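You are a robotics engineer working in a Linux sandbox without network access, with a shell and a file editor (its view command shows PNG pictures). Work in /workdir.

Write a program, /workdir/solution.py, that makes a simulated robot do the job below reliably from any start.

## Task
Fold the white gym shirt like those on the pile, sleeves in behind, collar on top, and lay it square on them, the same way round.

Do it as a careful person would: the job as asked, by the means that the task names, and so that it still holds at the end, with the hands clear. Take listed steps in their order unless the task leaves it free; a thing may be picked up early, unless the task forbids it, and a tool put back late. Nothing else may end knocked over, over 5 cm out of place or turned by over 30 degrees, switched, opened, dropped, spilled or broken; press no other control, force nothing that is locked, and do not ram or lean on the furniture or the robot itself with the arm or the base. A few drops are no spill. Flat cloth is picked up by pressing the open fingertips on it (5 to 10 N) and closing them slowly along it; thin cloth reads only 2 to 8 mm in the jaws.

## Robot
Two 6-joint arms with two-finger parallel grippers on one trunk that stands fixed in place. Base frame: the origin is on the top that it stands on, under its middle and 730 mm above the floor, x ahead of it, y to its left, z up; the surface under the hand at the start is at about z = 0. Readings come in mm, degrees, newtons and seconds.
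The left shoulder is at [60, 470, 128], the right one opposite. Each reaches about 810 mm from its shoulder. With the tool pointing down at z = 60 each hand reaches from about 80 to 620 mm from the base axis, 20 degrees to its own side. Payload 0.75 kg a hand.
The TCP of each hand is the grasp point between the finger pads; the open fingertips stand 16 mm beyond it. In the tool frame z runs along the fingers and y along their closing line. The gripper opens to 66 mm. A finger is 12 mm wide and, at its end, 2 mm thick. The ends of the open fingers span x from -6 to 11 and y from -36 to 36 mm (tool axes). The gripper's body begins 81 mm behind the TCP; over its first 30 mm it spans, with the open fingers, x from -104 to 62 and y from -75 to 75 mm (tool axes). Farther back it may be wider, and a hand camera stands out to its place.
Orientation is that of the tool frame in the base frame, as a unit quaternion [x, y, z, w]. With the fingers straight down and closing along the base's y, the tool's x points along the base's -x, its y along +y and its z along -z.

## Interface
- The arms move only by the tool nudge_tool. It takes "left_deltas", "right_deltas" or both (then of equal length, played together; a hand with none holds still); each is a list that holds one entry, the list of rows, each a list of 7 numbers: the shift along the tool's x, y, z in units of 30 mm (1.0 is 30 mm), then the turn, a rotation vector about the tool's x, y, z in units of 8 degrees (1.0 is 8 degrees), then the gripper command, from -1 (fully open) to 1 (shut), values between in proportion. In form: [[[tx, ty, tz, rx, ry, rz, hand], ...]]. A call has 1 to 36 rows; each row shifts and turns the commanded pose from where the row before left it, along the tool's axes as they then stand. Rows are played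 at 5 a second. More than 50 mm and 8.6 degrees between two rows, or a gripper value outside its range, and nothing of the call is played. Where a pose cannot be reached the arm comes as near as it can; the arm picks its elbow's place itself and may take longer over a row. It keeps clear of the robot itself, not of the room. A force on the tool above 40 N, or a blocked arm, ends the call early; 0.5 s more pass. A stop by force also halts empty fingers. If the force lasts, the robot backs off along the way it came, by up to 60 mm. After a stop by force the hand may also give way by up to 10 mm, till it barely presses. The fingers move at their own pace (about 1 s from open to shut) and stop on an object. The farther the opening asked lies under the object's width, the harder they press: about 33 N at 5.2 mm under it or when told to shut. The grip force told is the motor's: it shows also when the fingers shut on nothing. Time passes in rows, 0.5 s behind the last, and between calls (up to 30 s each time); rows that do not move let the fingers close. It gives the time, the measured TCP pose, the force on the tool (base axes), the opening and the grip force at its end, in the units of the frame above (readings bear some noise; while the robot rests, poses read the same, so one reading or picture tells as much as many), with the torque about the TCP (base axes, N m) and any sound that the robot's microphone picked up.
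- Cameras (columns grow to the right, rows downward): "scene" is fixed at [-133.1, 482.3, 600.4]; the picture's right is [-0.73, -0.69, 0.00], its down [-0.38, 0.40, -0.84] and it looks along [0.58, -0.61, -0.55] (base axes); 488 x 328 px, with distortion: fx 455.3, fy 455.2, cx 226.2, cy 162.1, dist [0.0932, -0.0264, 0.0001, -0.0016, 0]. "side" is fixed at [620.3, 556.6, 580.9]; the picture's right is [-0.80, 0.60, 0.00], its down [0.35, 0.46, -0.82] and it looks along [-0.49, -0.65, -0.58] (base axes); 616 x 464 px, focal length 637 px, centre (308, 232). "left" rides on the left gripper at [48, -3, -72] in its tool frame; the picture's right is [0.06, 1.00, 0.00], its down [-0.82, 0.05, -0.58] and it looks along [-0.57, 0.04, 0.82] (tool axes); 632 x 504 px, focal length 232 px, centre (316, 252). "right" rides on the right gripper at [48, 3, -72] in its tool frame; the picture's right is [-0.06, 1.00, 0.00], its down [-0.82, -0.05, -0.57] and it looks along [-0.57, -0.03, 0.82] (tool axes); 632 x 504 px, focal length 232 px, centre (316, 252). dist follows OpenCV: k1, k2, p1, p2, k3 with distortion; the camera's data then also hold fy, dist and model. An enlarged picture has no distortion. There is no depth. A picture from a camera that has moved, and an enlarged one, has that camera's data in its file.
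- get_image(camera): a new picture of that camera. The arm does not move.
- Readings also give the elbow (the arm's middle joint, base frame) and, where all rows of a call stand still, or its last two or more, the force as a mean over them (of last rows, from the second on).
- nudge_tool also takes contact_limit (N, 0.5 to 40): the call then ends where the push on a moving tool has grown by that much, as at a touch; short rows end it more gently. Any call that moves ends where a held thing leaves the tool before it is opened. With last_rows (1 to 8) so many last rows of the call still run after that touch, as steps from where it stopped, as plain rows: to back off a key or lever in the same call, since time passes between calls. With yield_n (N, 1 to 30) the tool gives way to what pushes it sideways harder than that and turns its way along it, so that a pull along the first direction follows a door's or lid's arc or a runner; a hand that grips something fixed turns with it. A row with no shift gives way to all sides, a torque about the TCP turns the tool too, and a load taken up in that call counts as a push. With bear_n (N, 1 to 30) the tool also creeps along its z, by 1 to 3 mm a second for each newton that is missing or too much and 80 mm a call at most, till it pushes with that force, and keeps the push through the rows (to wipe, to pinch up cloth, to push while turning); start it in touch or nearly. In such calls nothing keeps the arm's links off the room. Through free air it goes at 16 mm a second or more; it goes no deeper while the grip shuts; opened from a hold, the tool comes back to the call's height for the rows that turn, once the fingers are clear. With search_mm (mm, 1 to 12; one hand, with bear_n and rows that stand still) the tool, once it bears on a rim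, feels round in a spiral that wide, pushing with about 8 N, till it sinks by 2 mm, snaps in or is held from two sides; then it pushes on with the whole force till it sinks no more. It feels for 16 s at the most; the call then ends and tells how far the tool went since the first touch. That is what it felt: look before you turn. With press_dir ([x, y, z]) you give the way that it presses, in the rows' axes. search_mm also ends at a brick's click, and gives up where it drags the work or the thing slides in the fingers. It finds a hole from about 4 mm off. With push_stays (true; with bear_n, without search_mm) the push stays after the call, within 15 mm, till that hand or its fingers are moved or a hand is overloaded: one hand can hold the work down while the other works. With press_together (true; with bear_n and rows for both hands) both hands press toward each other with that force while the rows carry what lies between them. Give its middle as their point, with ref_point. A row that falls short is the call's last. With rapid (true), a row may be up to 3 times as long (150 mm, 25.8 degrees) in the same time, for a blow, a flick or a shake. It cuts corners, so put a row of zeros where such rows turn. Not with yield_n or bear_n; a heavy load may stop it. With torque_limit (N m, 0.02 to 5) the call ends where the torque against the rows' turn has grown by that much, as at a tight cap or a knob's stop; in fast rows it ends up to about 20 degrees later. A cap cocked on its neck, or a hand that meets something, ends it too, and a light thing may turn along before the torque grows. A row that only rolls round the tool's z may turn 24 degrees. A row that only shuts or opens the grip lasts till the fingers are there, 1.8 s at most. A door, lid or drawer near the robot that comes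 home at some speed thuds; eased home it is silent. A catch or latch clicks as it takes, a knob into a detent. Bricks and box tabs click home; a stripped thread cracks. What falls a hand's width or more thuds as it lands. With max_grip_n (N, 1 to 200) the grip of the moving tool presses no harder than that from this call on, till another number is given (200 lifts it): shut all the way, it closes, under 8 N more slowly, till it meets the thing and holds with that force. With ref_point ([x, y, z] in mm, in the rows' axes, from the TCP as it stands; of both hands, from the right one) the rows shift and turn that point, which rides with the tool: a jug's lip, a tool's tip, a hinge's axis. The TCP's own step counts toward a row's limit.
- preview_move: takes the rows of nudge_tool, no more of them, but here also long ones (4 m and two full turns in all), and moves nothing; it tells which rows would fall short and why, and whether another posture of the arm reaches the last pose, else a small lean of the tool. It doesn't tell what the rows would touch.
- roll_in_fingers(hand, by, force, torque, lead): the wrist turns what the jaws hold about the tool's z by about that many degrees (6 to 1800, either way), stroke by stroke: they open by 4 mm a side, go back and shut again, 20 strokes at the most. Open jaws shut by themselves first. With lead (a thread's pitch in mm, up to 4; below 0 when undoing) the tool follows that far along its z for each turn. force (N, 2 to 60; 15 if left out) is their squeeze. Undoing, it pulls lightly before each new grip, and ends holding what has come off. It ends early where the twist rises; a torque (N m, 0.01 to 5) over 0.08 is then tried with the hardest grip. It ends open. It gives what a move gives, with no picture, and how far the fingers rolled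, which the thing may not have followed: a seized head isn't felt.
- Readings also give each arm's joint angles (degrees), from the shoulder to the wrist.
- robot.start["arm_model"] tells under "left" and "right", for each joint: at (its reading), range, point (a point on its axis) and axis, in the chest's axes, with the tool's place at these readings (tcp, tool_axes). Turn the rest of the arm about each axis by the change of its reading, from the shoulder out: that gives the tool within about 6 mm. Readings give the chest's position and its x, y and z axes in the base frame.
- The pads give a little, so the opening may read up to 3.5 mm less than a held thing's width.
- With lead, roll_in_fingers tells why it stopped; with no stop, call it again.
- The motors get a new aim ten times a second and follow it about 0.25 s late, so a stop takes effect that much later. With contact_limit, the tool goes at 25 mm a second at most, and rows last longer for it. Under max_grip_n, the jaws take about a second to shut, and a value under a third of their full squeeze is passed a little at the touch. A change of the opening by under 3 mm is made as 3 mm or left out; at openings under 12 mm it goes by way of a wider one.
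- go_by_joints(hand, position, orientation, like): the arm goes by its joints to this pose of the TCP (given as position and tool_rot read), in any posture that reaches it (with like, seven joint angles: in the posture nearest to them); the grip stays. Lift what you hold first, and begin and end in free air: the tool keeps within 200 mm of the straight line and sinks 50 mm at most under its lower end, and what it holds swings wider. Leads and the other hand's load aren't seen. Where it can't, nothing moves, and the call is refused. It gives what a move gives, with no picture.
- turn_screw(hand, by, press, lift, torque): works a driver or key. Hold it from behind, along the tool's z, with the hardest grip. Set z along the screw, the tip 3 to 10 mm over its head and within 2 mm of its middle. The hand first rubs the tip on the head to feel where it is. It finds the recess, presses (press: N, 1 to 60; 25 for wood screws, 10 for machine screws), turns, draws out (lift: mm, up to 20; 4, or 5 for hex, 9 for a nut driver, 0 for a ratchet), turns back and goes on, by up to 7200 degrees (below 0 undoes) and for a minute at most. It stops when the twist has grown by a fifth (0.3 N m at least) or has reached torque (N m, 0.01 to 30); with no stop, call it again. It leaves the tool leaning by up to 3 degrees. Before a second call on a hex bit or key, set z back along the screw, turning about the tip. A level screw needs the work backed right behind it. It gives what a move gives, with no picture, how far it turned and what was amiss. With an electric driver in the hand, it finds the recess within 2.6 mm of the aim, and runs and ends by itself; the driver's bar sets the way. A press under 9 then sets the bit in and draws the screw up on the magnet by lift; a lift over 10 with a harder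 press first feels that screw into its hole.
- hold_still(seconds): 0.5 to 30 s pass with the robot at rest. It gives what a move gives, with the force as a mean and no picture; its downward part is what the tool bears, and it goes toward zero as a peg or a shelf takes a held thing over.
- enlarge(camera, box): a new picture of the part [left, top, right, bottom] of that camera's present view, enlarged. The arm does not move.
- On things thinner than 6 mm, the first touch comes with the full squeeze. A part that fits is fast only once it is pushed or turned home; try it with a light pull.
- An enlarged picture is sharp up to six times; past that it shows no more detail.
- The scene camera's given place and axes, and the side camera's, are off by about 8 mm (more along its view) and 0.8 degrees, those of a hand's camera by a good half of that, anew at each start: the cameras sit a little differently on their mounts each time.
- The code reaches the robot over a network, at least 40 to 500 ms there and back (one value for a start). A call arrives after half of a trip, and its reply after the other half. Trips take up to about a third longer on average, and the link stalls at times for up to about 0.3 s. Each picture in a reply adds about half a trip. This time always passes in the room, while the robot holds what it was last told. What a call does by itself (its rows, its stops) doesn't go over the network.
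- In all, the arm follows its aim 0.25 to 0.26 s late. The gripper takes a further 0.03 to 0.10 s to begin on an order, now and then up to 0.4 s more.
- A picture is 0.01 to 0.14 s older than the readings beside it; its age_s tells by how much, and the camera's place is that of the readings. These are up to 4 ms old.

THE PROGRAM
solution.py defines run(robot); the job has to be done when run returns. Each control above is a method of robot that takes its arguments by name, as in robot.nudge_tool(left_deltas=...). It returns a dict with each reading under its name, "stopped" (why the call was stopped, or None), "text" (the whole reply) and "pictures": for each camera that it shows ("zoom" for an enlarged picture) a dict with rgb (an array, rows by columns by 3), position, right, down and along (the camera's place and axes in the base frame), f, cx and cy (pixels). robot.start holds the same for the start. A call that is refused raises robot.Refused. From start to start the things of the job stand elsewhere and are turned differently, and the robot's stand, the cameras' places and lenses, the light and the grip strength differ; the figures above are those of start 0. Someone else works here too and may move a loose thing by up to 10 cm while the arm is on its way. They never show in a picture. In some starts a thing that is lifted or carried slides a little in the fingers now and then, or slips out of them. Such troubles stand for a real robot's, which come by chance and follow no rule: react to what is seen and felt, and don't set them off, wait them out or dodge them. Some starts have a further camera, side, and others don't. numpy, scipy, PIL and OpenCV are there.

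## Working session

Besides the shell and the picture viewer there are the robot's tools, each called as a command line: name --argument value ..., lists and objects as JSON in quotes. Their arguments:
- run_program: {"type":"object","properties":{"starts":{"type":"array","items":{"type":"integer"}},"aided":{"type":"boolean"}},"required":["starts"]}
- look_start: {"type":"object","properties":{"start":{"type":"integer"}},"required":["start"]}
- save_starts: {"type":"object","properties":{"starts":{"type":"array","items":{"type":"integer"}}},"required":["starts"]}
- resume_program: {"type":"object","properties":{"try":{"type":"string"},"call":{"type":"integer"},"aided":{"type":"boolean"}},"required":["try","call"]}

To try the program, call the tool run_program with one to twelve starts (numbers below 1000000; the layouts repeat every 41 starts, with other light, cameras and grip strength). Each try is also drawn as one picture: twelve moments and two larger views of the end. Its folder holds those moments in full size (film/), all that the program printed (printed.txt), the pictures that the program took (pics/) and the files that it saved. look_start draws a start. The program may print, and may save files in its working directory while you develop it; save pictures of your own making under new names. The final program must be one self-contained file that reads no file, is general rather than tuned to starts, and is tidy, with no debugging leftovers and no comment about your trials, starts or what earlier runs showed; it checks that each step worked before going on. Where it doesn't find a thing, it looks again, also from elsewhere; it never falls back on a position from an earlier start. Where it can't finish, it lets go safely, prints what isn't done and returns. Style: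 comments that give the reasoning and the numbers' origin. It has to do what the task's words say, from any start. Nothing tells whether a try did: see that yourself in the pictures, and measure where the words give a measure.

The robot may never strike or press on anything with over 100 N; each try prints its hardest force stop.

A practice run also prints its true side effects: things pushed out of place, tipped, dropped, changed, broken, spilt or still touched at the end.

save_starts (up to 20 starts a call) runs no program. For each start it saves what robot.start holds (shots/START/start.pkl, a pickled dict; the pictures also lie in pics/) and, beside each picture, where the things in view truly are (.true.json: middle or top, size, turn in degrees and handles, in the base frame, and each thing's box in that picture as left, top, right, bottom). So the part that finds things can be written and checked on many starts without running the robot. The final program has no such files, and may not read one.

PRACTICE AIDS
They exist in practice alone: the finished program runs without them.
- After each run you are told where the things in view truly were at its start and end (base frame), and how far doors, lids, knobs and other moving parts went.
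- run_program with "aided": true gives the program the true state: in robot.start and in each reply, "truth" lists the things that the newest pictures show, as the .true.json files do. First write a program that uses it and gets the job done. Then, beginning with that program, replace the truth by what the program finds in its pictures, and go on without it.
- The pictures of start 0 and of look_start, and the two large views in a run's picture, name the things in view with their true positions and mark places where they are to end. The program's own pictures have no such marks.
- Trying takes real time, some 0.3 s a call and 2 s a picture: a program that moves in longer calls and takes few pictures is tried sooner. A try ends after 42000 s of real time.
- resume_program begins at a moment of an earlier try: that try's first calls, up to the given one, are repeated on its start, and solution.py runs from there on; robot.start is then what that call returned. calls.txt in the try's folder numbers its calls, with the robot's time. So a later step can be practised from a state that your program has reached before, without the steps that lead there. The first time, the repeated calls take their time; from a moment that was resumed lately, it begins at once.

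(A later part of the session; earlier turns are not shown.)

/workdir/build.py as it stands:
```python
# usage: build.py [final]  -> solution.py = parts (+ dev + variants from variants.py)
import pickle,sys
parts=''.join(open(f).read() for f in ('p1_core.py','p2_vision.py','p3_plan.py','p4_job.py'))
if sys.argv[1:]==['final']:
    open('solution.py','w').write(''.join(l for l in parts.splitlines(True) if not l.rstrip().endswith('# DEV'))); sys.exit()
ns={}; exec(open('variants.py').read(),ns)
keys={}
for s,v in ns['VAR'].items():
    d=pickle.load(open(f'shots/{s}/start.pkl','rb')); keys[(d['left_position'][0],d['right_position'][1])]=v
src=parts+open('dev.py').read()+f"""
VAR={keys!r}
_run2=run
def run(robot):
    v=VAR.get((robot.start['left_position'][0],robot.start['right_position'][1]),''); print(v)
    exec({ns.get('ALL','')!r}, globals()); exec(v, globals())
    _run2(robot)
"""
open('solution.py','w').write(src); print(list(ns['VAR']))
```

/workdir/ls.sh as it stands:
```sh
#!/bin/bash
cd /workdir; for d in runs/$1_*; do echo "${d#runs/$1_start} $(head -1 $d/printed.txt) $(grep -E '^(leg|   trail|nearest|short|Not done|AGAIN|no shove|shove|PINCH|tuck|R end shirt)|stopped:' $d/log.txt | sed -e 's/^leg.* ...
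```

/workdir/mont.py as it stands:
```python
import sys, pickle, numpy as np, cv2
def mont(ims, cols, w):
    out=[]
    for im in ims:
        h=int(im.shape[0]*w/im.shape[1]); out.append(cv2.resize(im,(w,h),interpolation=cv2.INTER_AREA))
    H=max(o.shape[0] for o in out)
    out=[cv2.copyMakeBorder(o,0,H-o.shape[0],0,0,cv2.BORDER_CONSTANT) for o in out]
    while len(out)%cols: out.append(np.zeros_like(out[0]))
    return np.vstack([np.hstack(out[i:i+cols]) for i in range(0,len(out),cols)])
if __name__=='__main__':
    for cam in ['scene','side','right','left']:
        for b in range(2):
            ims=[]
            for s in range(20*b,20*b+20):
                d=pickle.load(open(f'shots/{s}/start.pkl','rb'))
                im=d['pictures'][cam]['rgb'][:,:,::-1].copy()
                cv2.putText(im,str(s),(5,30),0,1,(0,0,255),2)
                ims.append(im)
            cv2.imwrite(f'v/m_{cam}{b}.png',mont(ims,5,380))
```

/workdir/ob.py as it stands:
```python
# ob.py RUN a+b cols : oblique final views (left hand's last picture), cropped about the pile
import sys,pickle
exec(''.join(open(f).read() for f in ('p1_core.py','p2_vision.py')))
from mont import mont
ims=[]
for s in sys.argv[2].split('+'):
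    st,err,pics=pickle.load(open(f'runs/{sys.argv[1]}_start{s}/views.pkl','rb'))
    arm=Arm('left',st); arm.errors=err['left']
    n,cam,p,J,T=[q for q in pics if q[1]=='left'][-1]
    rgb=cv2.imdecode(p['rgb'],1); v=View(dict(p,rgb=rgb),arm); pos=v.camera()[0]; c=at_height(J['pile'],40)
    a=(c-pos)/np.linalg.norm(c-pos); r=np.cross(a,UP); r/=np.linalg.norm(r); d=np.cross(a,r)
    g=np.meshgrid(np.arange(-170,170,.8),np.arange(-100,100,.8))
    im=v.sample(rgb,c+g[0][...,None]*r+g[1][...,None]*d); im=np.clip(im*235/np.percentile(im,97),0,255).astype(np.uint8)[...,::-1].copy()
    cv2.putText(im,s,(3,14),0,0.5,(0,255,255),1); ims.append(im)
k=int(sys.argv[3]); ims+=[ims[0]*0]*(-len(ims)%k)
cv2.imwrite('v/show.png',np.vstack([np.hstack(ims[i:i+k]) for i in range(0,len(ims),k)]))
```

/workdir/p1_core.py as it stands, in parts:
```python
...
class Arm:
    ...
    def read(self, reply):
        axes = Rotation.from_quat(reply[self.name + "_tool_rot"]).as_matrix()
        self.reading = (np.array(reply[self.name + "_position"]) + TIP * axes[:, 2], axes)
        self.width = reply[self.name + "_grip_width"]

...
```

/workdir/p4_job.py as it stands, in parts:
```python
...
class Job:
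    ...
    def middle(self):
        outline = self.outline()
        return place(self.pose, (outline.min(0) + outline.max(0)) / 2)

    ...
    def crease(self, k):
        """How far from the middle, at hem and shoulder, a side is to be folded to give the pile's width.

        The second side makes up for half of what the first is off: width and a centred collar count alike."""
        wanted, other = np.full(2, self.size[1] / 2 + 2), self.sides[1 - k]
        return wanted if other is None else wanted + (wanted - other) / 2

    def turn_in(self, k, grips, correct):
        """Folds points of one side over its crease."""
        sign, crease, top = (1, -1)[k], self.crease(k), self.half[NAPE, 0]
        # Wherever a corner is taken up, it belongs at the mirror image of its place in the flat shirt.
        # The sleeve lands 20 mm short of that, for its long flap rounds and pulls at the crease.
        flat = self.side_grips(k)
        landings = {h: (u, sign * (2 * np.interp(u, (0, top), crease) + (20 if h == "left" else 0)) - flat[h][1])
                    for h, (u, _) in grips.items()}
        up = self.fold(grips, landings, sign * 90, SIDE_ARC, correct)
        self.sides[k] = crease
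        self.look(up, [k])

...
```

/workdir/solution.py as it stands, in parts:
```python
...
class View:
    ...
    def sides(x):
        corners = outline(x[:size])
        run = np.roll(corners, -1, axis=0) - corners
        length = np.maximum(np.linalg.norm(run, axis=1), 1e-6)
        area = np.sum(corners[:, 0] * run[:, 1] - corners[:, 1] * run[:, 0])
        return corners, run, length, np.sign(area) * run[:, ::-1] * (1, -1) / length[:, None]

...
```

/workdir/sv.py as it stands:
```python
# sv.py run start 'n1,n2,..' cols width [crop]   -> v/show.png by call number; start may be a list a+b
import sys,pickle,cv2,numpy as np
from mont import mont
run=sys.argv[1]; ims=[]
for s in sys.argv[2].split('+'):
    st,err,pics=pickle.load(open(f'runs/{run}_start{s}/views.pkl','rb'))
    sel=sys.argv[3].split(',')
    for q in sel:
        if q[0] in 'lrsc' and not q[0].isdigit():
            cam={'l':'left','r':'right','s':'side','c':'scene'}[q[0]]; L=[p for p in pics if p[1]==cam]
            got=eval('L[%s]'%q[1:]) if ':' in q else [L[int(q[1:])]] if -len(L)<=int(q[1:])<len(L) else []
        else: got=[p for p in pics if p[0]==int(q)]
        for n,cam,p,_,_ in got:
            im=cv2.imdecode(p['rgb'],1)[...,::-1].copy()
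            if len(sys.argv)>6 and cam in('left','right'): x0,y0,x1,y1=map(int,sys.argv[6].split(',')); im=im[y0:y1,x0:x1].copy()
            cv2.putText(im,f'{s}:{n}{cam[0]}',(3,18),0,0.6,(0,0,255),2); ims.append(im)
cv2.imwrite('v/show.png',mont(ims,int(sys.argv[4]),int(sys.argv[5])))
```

run_program --starts '[476792,88074,582045,747893,613582,770944,465544,349936,692555,523431,531311,831077]'

```text
start 476792: the program ran to its end; ended at 188 s after 120 calls; force stops 0; side effects: none; picture: runs/047_start476792/film.png
truly, at the start (base frame, mm): white gym shirt middle [386.0, 15.0, 2.0], its own corners (two of the hem, then the upper outer ends) [[177.0, -179.0, 2.0], [136.0, 151.0, 2.0], [469.0, 279.0, 3.0], [531.0, -221.0, 3.0]], the middle of its top edge [587.0, 40.0, 2.0], 100% lying open; peg basket middle [312.0, 470.0, 35.0], turned -90.0 degrees; folded gym shirt middle [328.0, -445.0, 31.0], turned -98.0 degrees
truly, at the end (base frame, mm): white gym shirt middle [319.0, -445.0, 54.0], its own corners (two of the hem, then the upper outer ends) [[409.0, -418.0, 50.0], [387.0, -503.0, 51.0], [322.0, -478.0, 50.0], [352.0, -492.0, 60.0]], the middle of its top edge [432.0, -465.0, 43.0], 28% lying open; folded gym shirt middle [328.0, -445.0, 31.0], turned -98.0 degrees; folded gym shirt middle [337.0, -460.0, 10.0], turned -100.0 degrees

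start 88074: the program ran to its end; ended at 226 s after 128 calls; force stops 0; side effects: none; picture: runs/047_start88074/film.png
truly, at the start (base frame, mm): white gym shirt middle [371.0, 56.0, 2.0], its own corners (two of the hem, then the upper outer ends) [[94.0, -13.0, 2.0], [217.0, 296.0, 2.0], [571.0, 248.0, 3.0], [384.0, -221.0, 3.0]], the middle of its top edge [559.0, -19.0, 2.0], 100% lying open; peg basket middle [312.0, 470.0, 35.0], turned -90.0 degrees; folded gym shirt middle [395.0, -409.0, 31.0], turned -76.0 degrees; folded gym shirt middle [408.0, -407.0, 10.0], turned -78.0 degrees
truly, at the end (base frame, mm): white gym shirt middle [365.0, -411.0, 54.0], its own corners (two of the hem, then the upper outer ends) [[425.0, -319.0, 52.0], [456.0, -430.0, 50.0], [382.0, -354.0, 51.0], [418.0, -436.0, 55.0]], the middle of its top edge [481.0, -383.0, 42.0], 29% lying open; folded gym shirt middle [370.0, -414.0, 31.0], turned -74.0 degrees; folded gym shirt middle [384.0, -413.0, 10.0], turned -77.0 degrees

start 582045: the program ran to its end; ended at 161 s after 120 calls; force stops 0; side effects: none; picture: runs/047_start582045/film.png
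truly, at the start (base frame, mm): white gym shirt middle [399.0, 128.0, 2.0], its own corners (two of the hem, then the upper outer ends) [[141.0, 7.0, 2.0], [202.0, 334.0, 2.0], [558.0, 355.0, 3.0], [465.0, -141.0, 3.0]], the middle of its top edge [598.0, 91.0, 2.0], 100% lying open; folded gym shirt middle [370.0, -293.0, 31.0], turned -96.0 degrees; peg basket middle [312.0, 570.0, 35.0], turned -90.0 degrees; folded gym shirt middle [379.0, -307.0, 10.0], turned -99.0 degrees
truly, at the end (base frame, mm): white gym shirt middle [371.0, -290.0, 53.0], its own corners (two of the hem, then the upper outer ends) [[452.0, -254.0, 51.0], [445.0, -326.0, 51.0], [419.0, -233.0, 51.0], [402.0, -345.0, 55.0]], the middle of its top edge [487.0, -318.0, 37.0], 28% lying open; folded gym shirt middle [370.0, -293.0, 31.0], turned -96.0 degrees; folded gym shirt middle [379.0, -307.0, 10.0], turned -99.0 degrees

start 747893: the program ran to its end; ended at 199 s after 120 calls; force stops 0; side effects: none; picture: runs/047_start747893/film.png
truly, at the start (base frame, mm): white gym shirt middle [365.0, 170.0, 2.0], its own corners (two of the hem, then the upper outer ends) [[207.0, -67.0, 2.0], [89.0, 245.0, 2.0], [383.0, 447.0, 3.0], [561.0, -26.0, 3.0]], the middle of its top edge [555.0, 242.0, 2.0], 100% lying open; folded gym shirt middle [259.0, -235.0, 31.0], turned -82.0 degrees; folded gym shirt middle [273.0, -236.0, 10.0], turned -84.0 degrees; peg basket middle [312.0, 570.0, 35.0], turned -90.0 degrees
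truly, at the end (base frame, mm): white gym shirt middle [252.0, -235.0, 54.0], its own corners (two of the hem, then the upper outer ends) [[331.0, -191.0, 51.0], [334.0, -270.0, 50.0], [288.0, -196.0, 51.0], [297.0, -271.0, 54.0]], the middle of its top edge [367.0, -231.0, 43.0], 28% lying open; folded gym shirt middle [259.0, -235.0, 31.0], turned -82.0 degrees; folded gym shirt middle [273.0, -236.0, 10.0], turned -84.0 degrees; peg basket middle [312.0, 570.0, 35.0], turned -90.0 degrees

start 613582: the program ran to its end; ended at 200 s after 120 calls; force stops 0; side effects: none; picture: runs/047_start613582/film.png
truly, at the start (base frame, mm): white gym shirt middle [290.0, 126.0, 2.0], its own corners (two of the hem, then the upper outer ends) [[83.0, -70.0, 2.0], [38.0, 260.0, 2.0], [370.0, 391.0, 3.0], [437.0, -109.0, 3.0]], the middle of its top edge [491.0, 153.0, 2.0], 100% lying open; peg basket middle [312.0, 570.0, 35.0], turned -90.0 degrees; folded gym shirt middle [139.0, -260.0, 31.0], turned -98.0 degrees; folded gym shirt middle [148.0, -276.0, 10.0], turned -101.0 degrees
truly, at the end (base frame, mm): white gym shirt middle [132.0, -256.0, 54.0], its own corners (two of the hem, then the upper outer ends) [[228.0, -241.0, 56.0], [210.0, -319.0, 50.0], [173.0, -217.0, 50.0], [151.0, -307.0, 56.0]], the middle of its top edge [243.0, -273.0, 43.0], 28% lying open; folded gym shirt middle [139.0, -260.0, 31.0], turned -98.0 degrees; folded gym shirt middle [148.0, -276.0, 10.0], turned -101.0 degrees; peg basket middle [312.0, 570.0, 35.0], turned -90.0 degrees

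start 770944: the program ran to its end; ended at 191 s after 120 calls; force stops 0; side effects: none; picture: runs/047_start770944/film.png
truly, at the start (base frame, mm): white gym shirt middle [356.0, 144.0, 2.0], its own corners (two of the hem, then the upper outer ends) [[94.0, 31.0, 2.0], [166.0, 356.0, 2.0], [522.0, 365.0, 3.0], [414.0, -127.0, 3.0]], the middle of its top edge [554.0, 100.0, 2.0], 100% lying open; folded gym shirt middle [298.0, -245.0, 31.0], turned -100.0 degrees; folded gym shirt middle [306.0, -259.0, 10.0], turned -102.0 degrees; peg basket middle [362.0, 570.0, 35.0], turned -90.0 degrees
truly, at the end (base frame, mm): white gym shirt middle [294.0, -240.0, 53.0], its own corners (two of the hem, then the upper outer ends) [[382.0, -197.0, 54.0], [374.0, -291.0, 52.0], [338.0, -199.0, 49.0], [321.0, -295.0, 56.0]], the middle of its top edge [399.0, -290.0, 43.0], 28% lying open; folded gym shirt middle [297.0, -245.0, 31.0], turned -100.0 degrees; folded gym shirt middle [306.0, -259.0, 10.0], turned -102.0 degrees; peg basket middle [362.0, 570.0, 35.0], turned -90.0 degrees

start 465544: the program ran to its end; ended at 177 s after 120 calls; force stops 0; side effects: none; picture: runs/047_start465544/film.png
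truly, at the start (base frame, mm): white gym shirt middle [327.0, 107.0, 2.0], its own corners (two of the hem, then the upper outer ends) [[100.0, -66.0, 2.0], [91.0, 267.0, 2.0], [435.0, 363.0, 3.0], [449.0, -142.0, 3.0]], the middle of its top edge [530.0, 113.0, 2.0], 100% lying open; peg basket middle [312.0, 470.0, 35.0], turned -90.0 degrees; folded gym shirt middle [337.0, -442.0, 31.0], turned -112.0 degrees; folded gym shirt middle [342.0, -448.0, 10.0], turned -115.0 degrees
truly, at the end (base frame, mm): white gym shirt middle [331.0, -433.0, 52.0], its own corners (two of the hem, then the upper outer ends) [[435.0, -421.0, 50.0], [395.0, -503.0, 50.0], [370.0, -397.0, 51.0], [345.0, -494.0, 55.0]], the middle of its top edge [441.0, -472.0, 43.0], 29% lying open; folded gym shirt middle [337.0, -442.0, 31.0], turned -112.0 degrees; folded gym shirt middle [342.0, -448.0, 10.0], turned -115.0 degrees

start 349936: the program ran to its end; ended at 196 s after 133 calls; force stops 0; side effects: none; picture: runs/047_start349936/film.png
truly, at the start (base frame, mm): white gym shirt middle [416.0, 35.0, 2.0], its own corners (two of the hem, then the upper outer ends) [[214.0, -167.0, 2.0], [161.0, 162.0, 2.0], [488.0, 302.0, 3.0], [570.0, -195.0, 3.0]], the middle of its top edge [616.0, 68.0, 2.0], 100% lying open; folded gym shirt middle [399.0, -407.0, 31.0], turned -75.0 degrees; peg basket middle [312.0, 470.0, 35.0], turned -90.0 degrees; folded gym shirt middle [413.0, -406.0, 10.0], turned -78.0 degrees
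truly, at the end (base frame, mm): white gym shirt middle [380.0, -407.0, 55.0], its own corners (two of the hem, then the upper outer ends) [[452.0, -330.0, 55.0], [469.0, -406.0, 51.0], [394.0, -356.0, 48.0], [429.0, -435.0, 59.0]], the middle of its top edge [489.0, -374.0, 40.0], 27% lying open; folded gym shirt middle [380.0, -413.0, 31.0], turned -75.0 degrees; folded gym shirt middle [393.0, -412.0, 10.0], turned -77.0 degrees

start 692555: the program ran to its end; ended at 206 s after 120 calls; force stops 0; side effects: none; picture: runs/047_start692555/film.png
truly, at the start (base frame, mm): white gym shirt middle [343.0, 118.0, 2.0], its own corners (two of the hem, then the upper outer ends) [[82.0, 2.0, 2.0], [150.0, 328.0, 2.0], [507.0, 342.0, 3.0], [404.0, -153.0, 3.0]], the middle of its top edge [542.0, 77.0, 2.0], 100% lying open; folded gym shirt middle [435.0, -301.0, 31.0], turned -102.0 degrees; folded gym shirt middle [443.0, -314.0, 10.0], turned -104.0 degrees; peg basket middle [362.0, 520.0, 35.0], turned -90.0 degrees
truly, at the end (base frame, mm): white gym shirt middle [434.0, -304.0, 54.0], its own corners (two of the hem, then the upper outer ends) [[526.0, -301.0, 52.0], [510.0, -362.0, 50.0], [473.0, -263.0, 52.0], [460.0, -356.0, 56.0]], the middle of its top edge [543.0, -334.0, 42.0], 27% lying open; folded gym shirt middle [435.0, -301.0, 31.0], turned -102.0 degrees; folded gym shirt middle [443.0, -314.0, 10.0], turned -104.0 degrees; peg basket middle [362.0, 520.0, 35.0], turned -90.0 degrees

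start 523431: the program ran to its end; ended at 173 s after 121 calls; force stops 0; side effects: none; picture: runs/047_start523431/film.png
truly, at the start (base frame, mm): white gym shirt middle [362.0, 65.0, 2.0], its own corners (two of the hem, then the upper outer ends) [[82.0, 11.0, 2.0], [221.0, 313.0, 2.0], [571.0, 247.0, 3.0], [360.0, -212.0, 3.0]], the middle of its top edge [546.0, -19.0, 2.0], 100% lying open; folded gym shirt middle [321.0, -415.0, 31.0], turned -108.0 degrees; folded gym shirt middle [327.0, -424.0, 10.0], turned -111.0 degrees; peg basket middle [362.0, 470.0, 35.0], turned -90.0 degrees
truly, at the end (base frame, mm): white gym shirt middle [320.0, -414.0, 53.0], its own corners (two of the hem, then the upper outer ends) [[407.0, -423.0, 51.0], [382.0, -489.0, 50.0], [378.0, -380.0, 52.0], [341.0, -478.0, 56.0]], the middle of its top edge [428.0, -453.0, 41.0], 28% lying open; folded gym shirt middle [321.0, -415.0, 31.0], turned -108.0 degrees; folded gym shirt middle [327.0, -424.0, 10.0], turned -111.0 degrees

start 531311: the program ran to its end; ended at 160 s after 120 calls; force stops 0; side effects: none; picture: runs/047_start531311/film.png
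truly, at the start (base frame, mm): white gym shirt middle [332.0, 103.0, 2.0], its own corners (two of the hem, then the upper outer ends) [[63.0, 8.0, 2.0], [156.0, 328.0, 2.0], [513.0, 314.0, 3.0], [372.0, -171.0, 3.0]], the middle of its top edge [527.0, 47.0, 2.0], 100% lying open; folded gym shirt middle [288.0, -297.0, 31.0], turned -81.0 degrees; folded gym shirt middle [301.0, -297.0, 10.0], turned -83.0 degrees; peg basket middle [362.0, 520.0, 35.0], turned -90.0 degrees
truly, at the end (base frame, mm): white gym shirt middle [282.0, -299.0, 54.0], its own corners (two of the hem, then the upper outer ends) [[363.0, -255.0, 50.0], [367.0, -336.0, 51.0], [315.0, -248.0, 51.0], [314.0, -314.0, 58.0]], the middle of its top edge [395.0, -287.0, 43.0], 28% lying open; folded gym shirt middle [288.0, -297.0, 31.0], turned -81.0 degrees; folded gym shirt middle [301.0, -297.0, 10.0], turned -83.0 degrees; peg basket middle [362.0, 520.0, 35.0], turned -90.0 degrees

start 831077: the program ran to its end; ended at 207 s after 120 calls; force stops 0; side effects: none; picture: runs/047_start831077/film.png
truly, at the start (base frame, mm): white gym shirt middle [379.0, 98.0, 2.0], its own corners (two of the hem, then the upper outer ends) [[151.0, -72.0, 2.0], [145.0, 260.0, 2.0], [490.0, 352.0, 3.0], [498.0, -152.0, 3.0]], the middle of its top edge [582.0, 102.0, 2.0], 100% lying open; folded gym shirt middle [291.0, -322.0, 31.0], turned -115.0 degrees; peg basket middle [362.0, 520.0, 35.0], turned -90.0 degrees; folded gym shirt middle [295.0, -328.0, 10.0], turned -118.0 degrees
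truly, at the end (base frame, mm): white gym shirt middle [284.0, -318.0, 53.0], its own corners (two of the hem, then the upper outer ends) [[374.0, -314.0, 50.0], [336.0, -385.0, 50.0], [342.0, -286.0, 53.0], [304.0, -381.0, 56.0]], the middle of its top edge [386.0, -378.0, 43.0], 28% lying open; folded gym shirt middle [290.0, -322.0, 31.0], turned -115.0 degrees; folded gym shirt middle [295.0, -328.0, 10.0], turned -118.0 degrees; peg basket middle [362.0, 520.0, 35.0], turned -90.0 degrees
```

```bash
cd /workdir; ./ls.sh 047 | cut -c1-400; python3 fv.py 047 4; cp v/show.png v/a.png; python3 ob.py 047 349936+465544+476792+523431+531311+582045+613582+692555+747893+770944+831077+88074 3
```

```text
349936  1.3 2.9|2|3.6 2.9|3.4 3.6|shove 119.9 101.9 20 -1|3.2|0 0|-4|t-10 3 0.9|-2|t-12 2 0.8|-1|-1|0|-1|0|2|short 9.4|
465544  3.2 4.4|3 3.6|2 4.2|3.4|0 0|-5|t-8 -4 0.9|-4|t-4 -4 0.8|-3|-2|-2|-1|0|2|short 3.1|
476792  2.7 3.6|3 3.6|4.2 4.2|4.8|0 0|-4|t0 4 1|-3|t2 4 1|-1|-2|0|-1|0|1|short 2.2|
523431  2.8 3|3.8 4|4.3 4.2|3.5|0 0|-3|t-5 -3 0.9|-1|t-3 -1 0.8|-1|0|1|1|1|3|short 6|
531311  2.6 3.6|3.3 3.9|3.2 4|3.7|0 0|-3|t-4 -4 1|-1|t-1 -4 1|-1|0|1|0|1|2|short 2.2|
582045  2.4 3.2|4 3.2|3.2 3.6|3.2|0 0|-4|t-1 1 0.8|-2|t-1 -0 0.9|-1|-1|0|0|1|2|short 11.2|
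613582  2.7 4.2|2.7 4.6|3 2.7|3.4|0 0|-3|t11 5 1|-1|t4 3 0.9|0|1|1|1|2|3|short -0.5|
692555  2.7 3.4|3 3.4|3.8 3.8|3.8|0 0|-5|t-8 1 0.8|-3|t-5 1 0.8|-3|-2|-1|-2|0|1|short 2.9|
747893  2.5 4|2.7 3.2|3.5 2.9|3.6|0 0|-4|t-21 -5 0.9|-2|t-17 -6 0.8|-3|-2|-4|-2|-1|0|short 3.6|
770944  3.1 3.4|2.9 3.8|4.1 4|3.8|0 0|-4|t-14 -7 0.6|-2|t-9 -11 0.8|-2|-1|-2|-1|0|1|short 5.7|
831077  2.8 3.5|3.7 3.9|4 3|3.3|0 0|-4|t-20 -8 0.9|-2|t-10 -7 0.9|-3|-2|-1|-1|1|2|short 5|
88074  2.5 3.1|2.9 4.3|3.3 3.4|shove 120.1 97.9 20 -1|3.4|0 0|-5|t-22 -5 1|-3|t-16 -8 0.9|-3|-2|-1|-2|-1|1|short 9.5|
```

View /workdir/v/a.png

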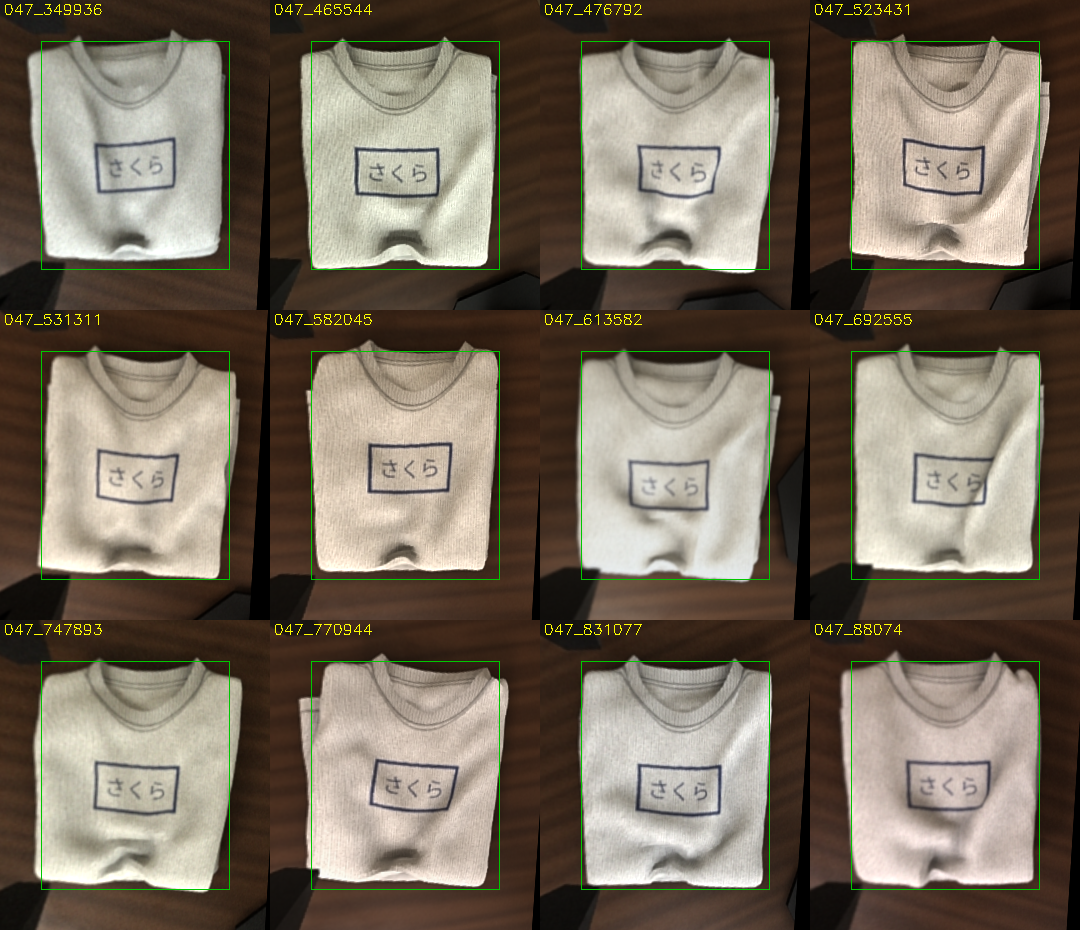

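View /workdir/v/show.png

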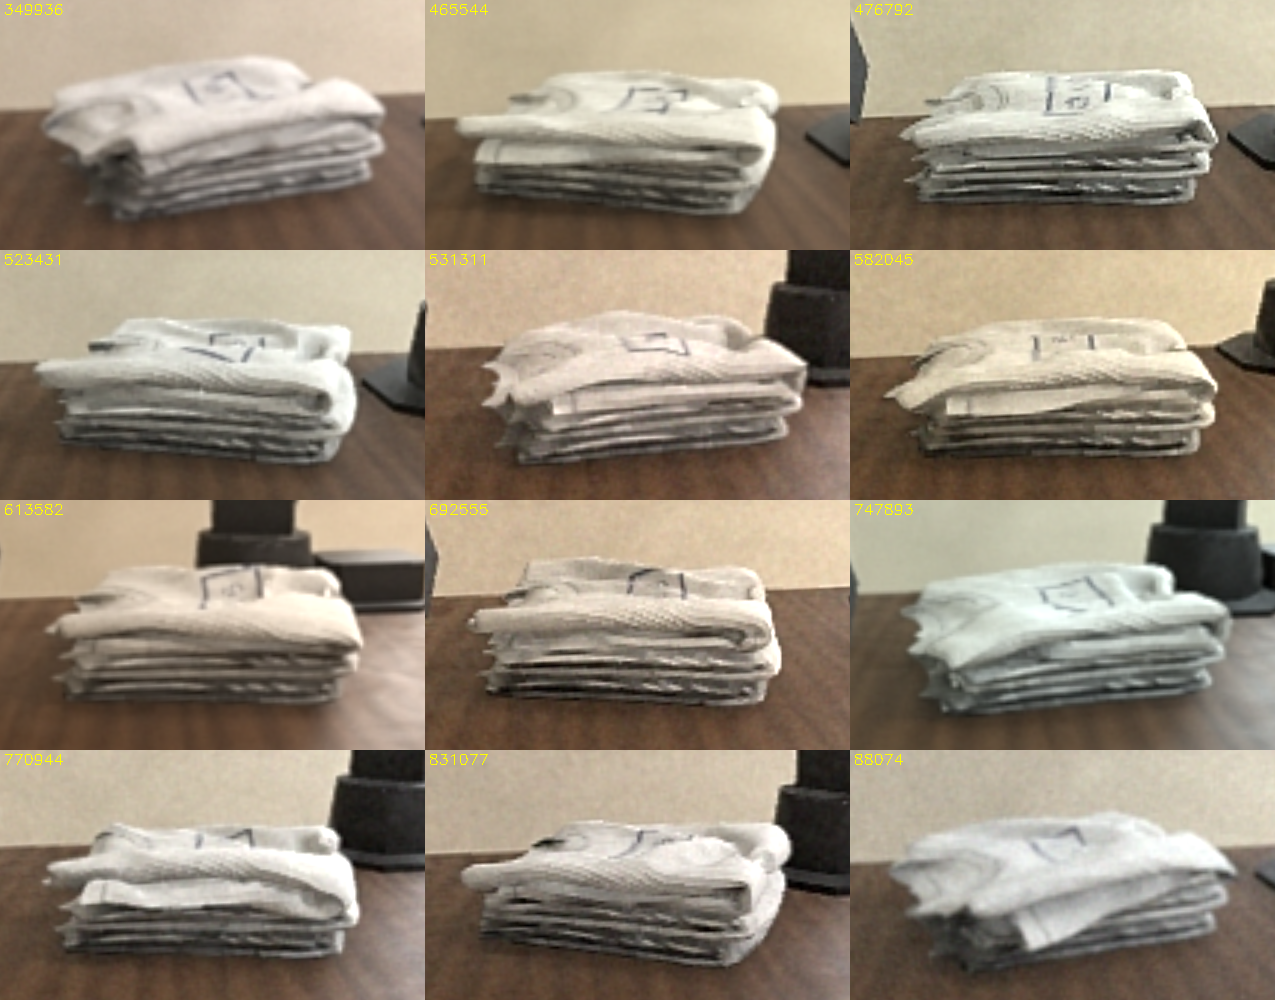

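```bash
cd /workdir && cat pk.py | head -20; grep -E "^(measure|fold |   hover|beside|PINCH)" runs/047_start770944/log.txt | cut -c1-170; grep -E "pic right" runs/047_start770944/log.txt | tr '\n' ' '; python3 pk.py 047 770944+747893+531311+523431 0123 4
```

```text
# pk.py RUN starts  -> rectified package: after fold, after iron, after slide, at end
import sys,pickle,re
exec(''.join(open(f).read() for f in ('p1_core.py','p2_vision.py')))
from mont import mont
run=sys.argv[1]; ims=[]
for s in sys.argv[2].split('+'):
    st,err,pics=pickle.load(open(f'runs/{run}_start{s}/views.pkl','rb'))
    arms={h:Arm(h,st) for h in HANDS}
    for h in HANDS: arms[h].errors=err[h]
    L=open(f'runs/{run}_start{s}/log.txt').read().split('\n'); ms=[]; last=None
    for l in L:
        m=re.match(r'\s+#(\d+) pic right',l)
        if m: last=int(m.group(1))
        if l.startswith('measure') and l.count('[')==3: ms.append((last,np.array(re.findall(r'\[([^\]]*)\]',l)[2].split(),float)[:3]))
        if l.startswith('PINCH') and ms: break
    sel=[(n,fr,20) for n,fr in (ms[:2]+ms[-1:])]
    R=[p for p in pics if p[1]=='right']; sel.append((R[-1][0],R[-1][3]['pile'],58))
    sel=[sel[int(k)] for k in sys.argv[3]] if len(ms)>2 else sel[-1:]*len(sys.argv[3])
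    for n,fr,z in sel:
        n,cam,p,J,T=[p for p in pics if p[0]==n][0]
   hover left [-1.7  1.5] 1.00
   hover right [1.6 0.1] 1.00
measure [ 340. -112.   90.    0.    0.    0.    0.    0.    0.] -> [ 333.8 -109.3   89.4    0.     0.     0.     0.     0.     0. ] borne 1.00
fold left [565.3 218.9   2. ] [312.2 221.7  14. ] yaw -74 lean 10 roll 35 +0 slack 11 head 35
fold right [466.7 -92.8   2. ] [383.9 -91.9  14. ] yaw 89 lean 11 roll 18 +0 slack 22 head 29
   hover left [-2.1  0.3] 1.00
   hover right [-0.9  1.5] 1.00
PINCH {'left': 3.1, 'right': 3.4}
measure [ 333.8 -109.3   89.4    0.     0.     0.     0.    91.3   91.3] -> [ 341.3 -112.4   89.3    0.     6.5    0.     0.    83.3  100.2] borne 1.00
fold left [117.3 220.9   2. ] [375.2 218.   14. ] yaw 90 lean 4 roll 35 +0 slack 22 head 50
fold right [208.9 -92.9   2. ] [284.3 -93.8  14. ] yaw -90 lean 4 roll 35 +0 slack 27 head 25
   hover left [-1.3  1.2] 1.00
   hover right [0.8 1.3] 1.00
PINCH {'left': 2.9, 'right': 3.8}
measure [ 341.3 -112.4   89.3    0.     6.5   95.3   86.9   83.3  100.2] -> [ 335.8 -119.6   90.1    6.5   10.4   93.2   88.3   85.7  100.5] borne 1.00
   hover left [-1.6  0.7] 1.00
   hover right [ 1.4 -3. ] 1.00
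measure [572.   -8.  180.    6.5  10.4  93.2  88.3  85.7 100.5] -> [570.1 -14.1 177.8   8.2  12.8  94.6  86.1  86.1  96.3] borne 0.91
fold right [157.5 -68.8   2. ] [ 566.1 -104.5   24. ] yaw -89 lean 20 roll 0 +0 slack 6 head 40
fold left [167.2  81.3   2. ] [568.5  67.9  24. ] yaw 89 lean 20 roll 0 +20 slack 11 head 43
   hover right [-1.   0.3] 1.00
   hover left [-3.2 -1.8] 1.00
PINCH {'right': 4.1, 'left': 4.0}
measure [486.4 -15.3  -2.2] [225.  188.6] -> [492.  -13.   -2.7 213.4 191.6] borne 0.96
measure [492.  -13.   -2.7] [213.4 191.6] -> [493.2 -15.8  -5.3 217.8 194.8] borne 0.96
beside [-102.9  259.3] 5.462743521893543
   hover right [-5.3 -0.6] 0.56
measure [ 548.  -300.7  -13.8] [217.8 194.8] -> [ 548.  -294.   -11.   214.5  197.5] borne 0.93
beside [ 4.6 -4.1] -0.2963548835194274
   hover right [-3.2 -5.5] 0.74
PINCH {'right': 3.8}
  #3 pic right   #6 pic right   #9 pic right   #12 pic right   #15 pic right   #18 pic right   #21 pic right   #27 pic right   #30 pic right   #38 pic right   #41 pic right   #49 pic right   #51 pic right   #54 pic right   #60 pic right   #62 pic right   #71 pic right   #78 pic right   #81 pic right   #83 pic right   #88 pic right   #90 pic right   #92 pic right   #99 pic right   #101 pic right   #103 pic right   #105 pic right   #107 pic right   #109 pic right   #111 pic right   #113 pic right   #117 pic right   #120 pic right 
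```

View /workdir/v/show.png

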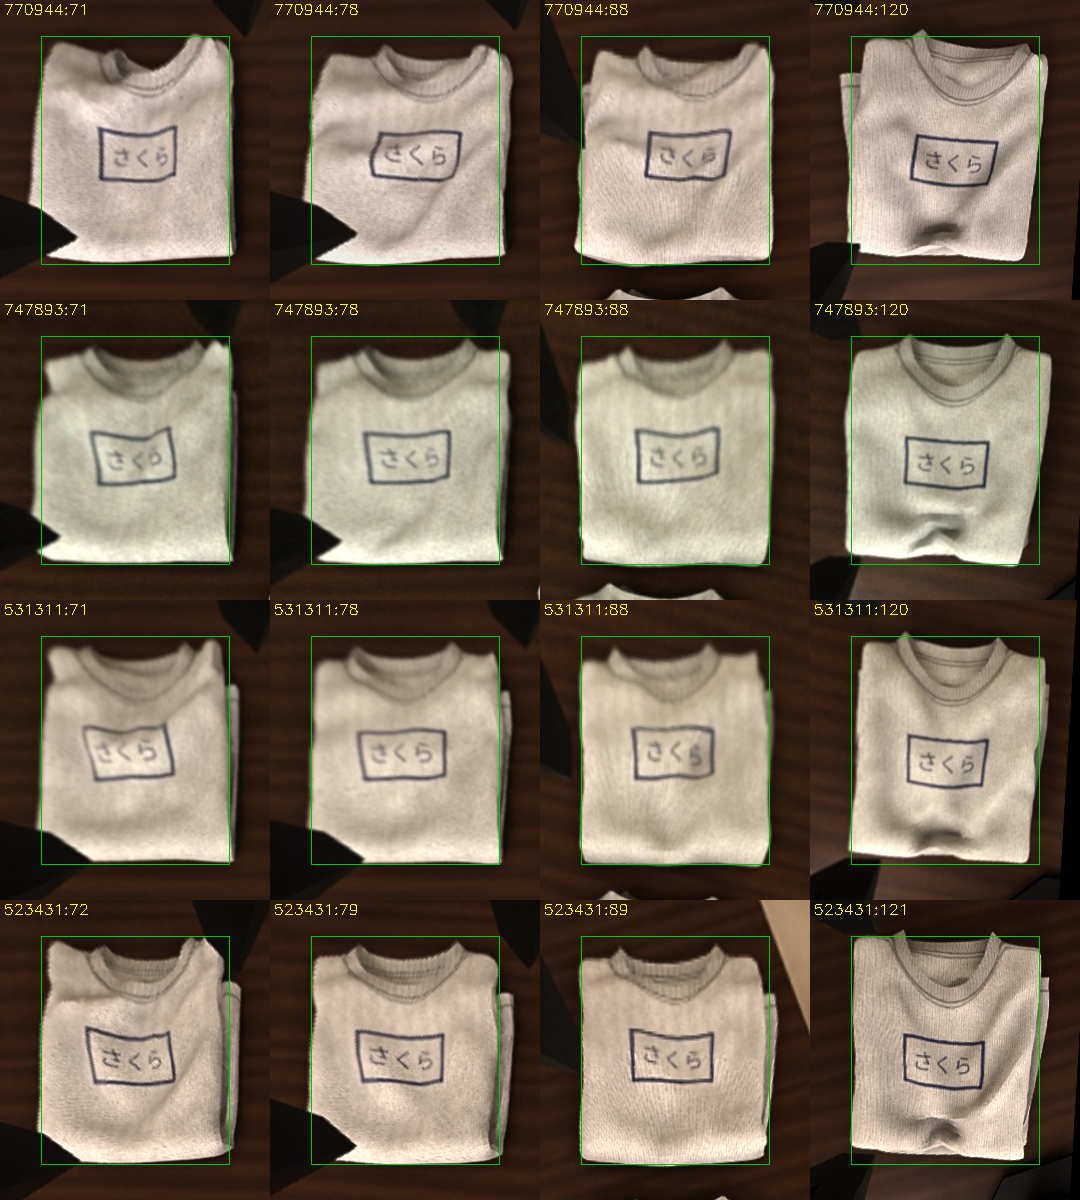

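```bash
cd /workdir && cat > t14.py <<'EOF'
import glob,re,numpy as np,sys
np.set_printoptions(precision=1,suppress=True,linewidth=200)
rows=[]
for d in sorted(sum((glob.glob(f'runs/{r}_*') for r in sys.argv[1:]),[])):
    if 'TEST' in open(d+'/printed.txt').read()[:80] and 'drop' not in open(d+'/printed.txt').read()[:80]: continue
    L=open(d+'/log.txt').read().split('\n'); ms=[[np.array(x.split(),float) for x in re.findall(r'\[([^\]]*)\]',l)] for l in L if l.startswith('measure')]
    a=[m for m in ms if len(m)==2 and m[1][7]>0]; b=[m for m in ms if len(m)==3]
    if len(a)<3 or len(b)<2: continue
    nb=[l for l in L if l.startswith('R beside shirt')]; off=np.nan
    if nb:
        t=[np.array(x.replace(',',' ').split(),float) for x in re.findall(r'\[([^\[\]]*)\]',nb[0])]
        cs=np.array(t[1:5])[:,:2]; cs=cs[np.argsort(cs[:,0])]; near,far=cs[:2].mean(0),cs[2:].mean(0); ax=(far-near)/np.linalg.norm(far-near); n=t[5]-t[0]; off=ax[0]*n[1]-ax[1]*n[0]
    rows.append(np.r_[a[0][0][7],a[0][1][7:9],a[1][1][5:9],a[2][1][5:9],b[1][2][3:5],off]); print(d[5:].ljust(18),rows[-1])
print(' '*18,np.nanmean(rows,0)); print(' '*18,np.nanstd(rows,0))
EOF
python3 t14.py 042 044 046 047
```

```text
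042_start156187    [ 91.8  98.2  93.8  91.6  89.9 101.5  92.3  95.6  88.4 103.5  88.7 219.  199.8   nan]
042_start214815    [ 91.1  99.4  90.2  89.2  93.6 104.6  90.8  91.1  91.7 105.5  90.4 217.  196.    nan]
042_start335362    [ 90.8  99.5  93.6  85.   90.3 107.   94.3  87.1  91.2 110.6  93.9 221.1 206.1   nan]
042_start338673    [ 91.3  91.6  96.1  91.7  88.7  95.4  96.2  95.1  88.4  99.6  93.7 222.5 195.7   nan]
042_start347270    [ 91.9  91.9  85.9  93.2  89.4  96.3  87.1  96.2  86.8 100.   83.6 228.3 197.1   nan]
042_start43057     [ 92.1  95.6  99.8  89.9  86.8  97.5  99.8  93.2  85.3 100.9  96.8 226.2 198.5   nan]
042_start485770    [ 91.7  98.3  93.9  86.5  95.1 102.5  93.9  89.9  91.9 103.3  94.1 227.4 196.4   nan]
042_start503581    [ 92.   82.9  96.2  94.7  91.6  86.7  96.2  97.   90.5  90.3  91.4 217.1 192.6   nan]
042_start629648    [ 92.5  85.9  89.   96.7  93.9  88.6  88.2  99.   91.7  88.   84.5 220.6 191.4   nan]
042_start634292    [ 91.4  83.7 100.6  94.7  85.8  86.2 100.5 100.7  84.9  92.9  92.1 222.3 188.1   nan]
042_start716192    [ 91.6  96.2  97.7  93.4  90.2 100.2  96.3  95.6  88.6 101.9  93.3 223.2 196.5   nan]
042_start73774     [ 90.8  70.9  88.9  98.9  86.8  75.3  92.1 102.4  86.8  82.2  87.8 214.6 189.1   nan]
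044_start112366    [ 90.1  89.   92.3  89.9  94.7  90.9  91.5  92.3  93.4  91.4  88.1 220.9 188.8   6.5]
044_start199707    [ 92.6  93.1  98.9  93.6  89.8  96.1  99.9  95.9  87.6  98.7  97.7 228.1 198.3  -3.8]
044_start355583    [ 91.   85.9  95.6  99.6  90.3  88.8  95.8 100.9  88.   91.1  93.8 220.1 196.2  13.6]
044_start4709      [ 91.5 100.3  84.8  84.8  95.4 102.8  86.6  88.   95.3 104.8  85.2 215.7 194.    8.3]
044_start503581    [ 91.9  95.6  96.5  94.   89.7  98.4  97.8  95.9  88.7 101.2  94.9 230.5 200.2  -3.9]
044_start505439    [ 92.8  92.5  98.7  92.1  88.   97.7  99.3  93.1  86.1 103.   95.3 221.1 199.1  -6.4]
044_start53579     [ 91.1  95.7  98.3  82.5  84.5  98.1  97.5  85.9  83.7 100.6  94.8 219.9 188.3   1.8]
044_start629648    [ 92.4  86.7  86.2  97.1  94.   89.3  86.8  99.9  91.8  90.7  82.7 223.  188.4   4.8]
044_start635908    [ 90.6  88.6  96.5  91.1  87.2  93.   97.8  94.4  85.6  96.8  95.6 220.2 197.4  -3. ]
044_start655741    [ 92.5  89.  100.8  92.4  86.7  93.9 101.6  94.4  87.1  96.5  99.9 216.3 195.8  -4.4]
044_start775007    [ 91.   96.3  95.3  90.7  87.8  97.7  94.2  95.4  85.9 100.   91.2 230.6 198.9   4.1]
044_start792035    [ 91.1  90.   97.5  94.7  93.3  93.9  95.7  97.7  92.8  96.5  91.6 222.  199.6  11. ]
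046_start335595    [ 92.   83.3  98.   94.3  89.3  87.1  99.9  96.1  87.4  90.5  94.  214.3 193.8  -4.1]
046_start347270    [ 91.9  98.8  92.4  90.   91.6 105.1  92.7  91.5  90.7 107.3  90.2 227.1 202.8   5.2]
046_start43057     [ 92.1  92.  100.7  92.2  89.2  94.6 101.   92.8  87.6  94.5  96.9 213.8 195.1  -8.9]
046_start505439    [ 92.9 100.   98.9  92.   86.  104.7 100.   93.1  86.2 108.   97.2 219.6 204.8   2.6]
046_start629648    [ 92.3  89.5  88.1  95.8  90.7  91.5  87.3  99.3  88.6  92.7  82.8 220.4 191.   -1. ]
046_start713140    [ 92.3  94.2  94.9  87.7  91.2  99.1  97.2  90.4  89.9 101.7  95.9 225.7 197.7   2.6]
047_start349936    [ 93.   92.4  96.3  90.7  86.7  97.3  98.2  93.6  87.8 102.5  94.9 215.2 198.7   nan]
047_start465544    [ 90.5  87.2  92.1  93.2  92.9  92.   92.8  97.2  90.6  96.4  89.8 222.4 199.1   nan]
047_start476792    [ 92.1  95.   94.4  87.7  91.6 100.   97.9  88.6  90.3 101.3  96.9 218.8 194.9   nan]
047_start523431    [ 90.5  88.4  98.4  87.1  86.1  90.5  96.9  91.5  85.2  94.   91.7 222.  195.6   nan]
047_start531311    [ 91.2  86.9  96.6  97.   84.6  90.9  96.9 101.1  83.8  96.3  92.4 221.6 194.3   nan]
047_start582045    [ 90.5  98.3  94.8  85.7  84.6 100.3  94.2  87.9  84.2 101.1  91.5 223.5 189.9   nan]
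047_start613582    [ 92.9  93.9  92.9  88.7  93.3  97.3  94.8  91.4  91.7 100.   91.4 219.2 198.    nan]
047_start692555    [ 90.8  82.3 103.1  89.   81.2  88.8 105.   89.1  81.4  92.5 101.3 218.1 190.9   nan]
047_start747893    [ 91.5  86.4  96.   85.1  92.1  91.3 101.3  87.9  89.8  98.8  99.3 219.5 197.5   nan]
047_start770944    [ 91.3  83.3 100.2  93.2  88.3  85.7 100.5  94.6  86.1  86.1  96.3 217.8 194.8   nan]
047_start831077    [ 91.6  90.  100.6  90.   84.9  93.6 100.1  93.1  84.1  96.5  97.5 223.2 194.8   nan]
047_start88074     [ 93.3  93.  100.8  94.2  90.9  95.6 100.7 102.1  88.7 105.1  94.9 227.2 207.9   nan]
                   [ 91.7  91.2  95.4  91.5  89.5  94.9  95.9  94.2  88.2  98.   92.8 221.4 196.    1.4]
                   [0.8 6.1 4.4 3.9 3.3 6.3 4.5 4.3 3.  6.1 4.5 4.3 4.6 6.1]
```

```bash
cd /workdir && python3 - <<'EOF'
s=open('p4_job.py').read()
old=s[s.index("        The second side makes up for half"):s.index("    def turn_in(self")]
new='''        The hem is aimed 2 mm narrower, for it springs open a little. There the second side makes up for
        half of what the first is off; at the shoulder it does not, so that the collar stays in the middle."""
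        wanted, other = self.size[1] / 2 + np.array([0.0, 2.0]), self.sides[1 - k]
        return wanted if other is None else wanted + (wanted - other) * (0.5, 0)

'''
s=s.replace(old,new); open('p4_job.py','w').write(s)
EOF
python3 build.py final; wc -l solution.py; awk 'length>120{print FILENAME": "FNR": "length}' solution.py; python3 -m pyflakes solution.py 2>&1 | head; grep -n "DEV\|print(" solution.py
python3 - <<'EOF'
import ast,re
src=open('/workdir/solution.py').read(); t=ast.parse(src)
names=[]
for n in ast.walk(t):
    if isinstance(n,(ast.FunctionDef,ast.ClassDef)): names.append(n.name)
for n in t.body:
    if isinstance(n,ast.Assign):
        for x in ast.walk(n.targets[0]):
            if isinstance(x,ast.Name): names.append(x.id)
for n in ast.walk(t):
    if isinstance(n,ast.Attribute) and isinstance(n.ctx,ast.Store): names.append(n.attr)
print([n for n in dict.fromkeys(names) if len(re.findall(r'\b'+n+r'\b',src))<2])
EOF
sed -n 255,280p p4_job.py
```

```text
1492 solution.py
solution.py: 1130: 122
solution.py: 1283: 122
python3.13: No module named pyflakes
1488:            print(f"Not done: {name}, and what follows it: {trouble}")
1492:    print("The shirt lies folded on the pile.")
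['ARMPIT', 'CUFF_LOW', 'NAPE_SIDE']
        for _ in range(2):
            outline = self.outline()
            goal = plan_spot(self.table, outline, self.pose, turn, needs)
            if goal is None:
                return
            path = plan_path(self.table, outline, self.pose, goal)
            spots = np.array([spot for spot in product(np.arange(35, 450, 10.0), np.arange(-aside, aside + 1, 10.0))
                              if cv2.pointPolygonTest(outline.astype(np.float32), spot, True) > 28])
            contacts = {h: plan_contact(self.arms[h], path, best[h], spots) for h in HANDS}
            print('slide', self.pose, '->', goal, contacts, len(path))  # DEV
            self.drag(path, contacts, 20.0, 5.0)

    def nip(self, steps, outward, least):
        """Presses the open fingers on the steps and shuts them; returns the hands that caught too little.

        The inner finger stands still while the outer one sweeps the edge up to it, for a finger
        that moved on the cloth would pull the whole shirt along."""
        self.press(steps, PINCH_N)
        tracks = {}
        for hand in steps:
            tip, axes, opening = self.rig.step(hand)
            shut = (tip - across(axes, outward) * opening / 2 * (1, 1, -1), axes, 0.0)
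            tracks[hand] = line(self.rig.step(hand), shut, 4) + [shut] * 2
        self.rig.play(tracks, bear_n=PINCH_N)
        print('PINCH', {h: self.arms[h].width for h in steps})  # DEV
        missed = [h for h in steps if self.arms[h].width < least]
```

```bash
cd /workdir && ls runs/047_start465544/film | tail -5; python3 sv.py 047 465544+747893 'r-1' 2 632
```

```text
07_111s.png
08_124s.png
09_139s.png
10_165s.png
11_177s.png
```

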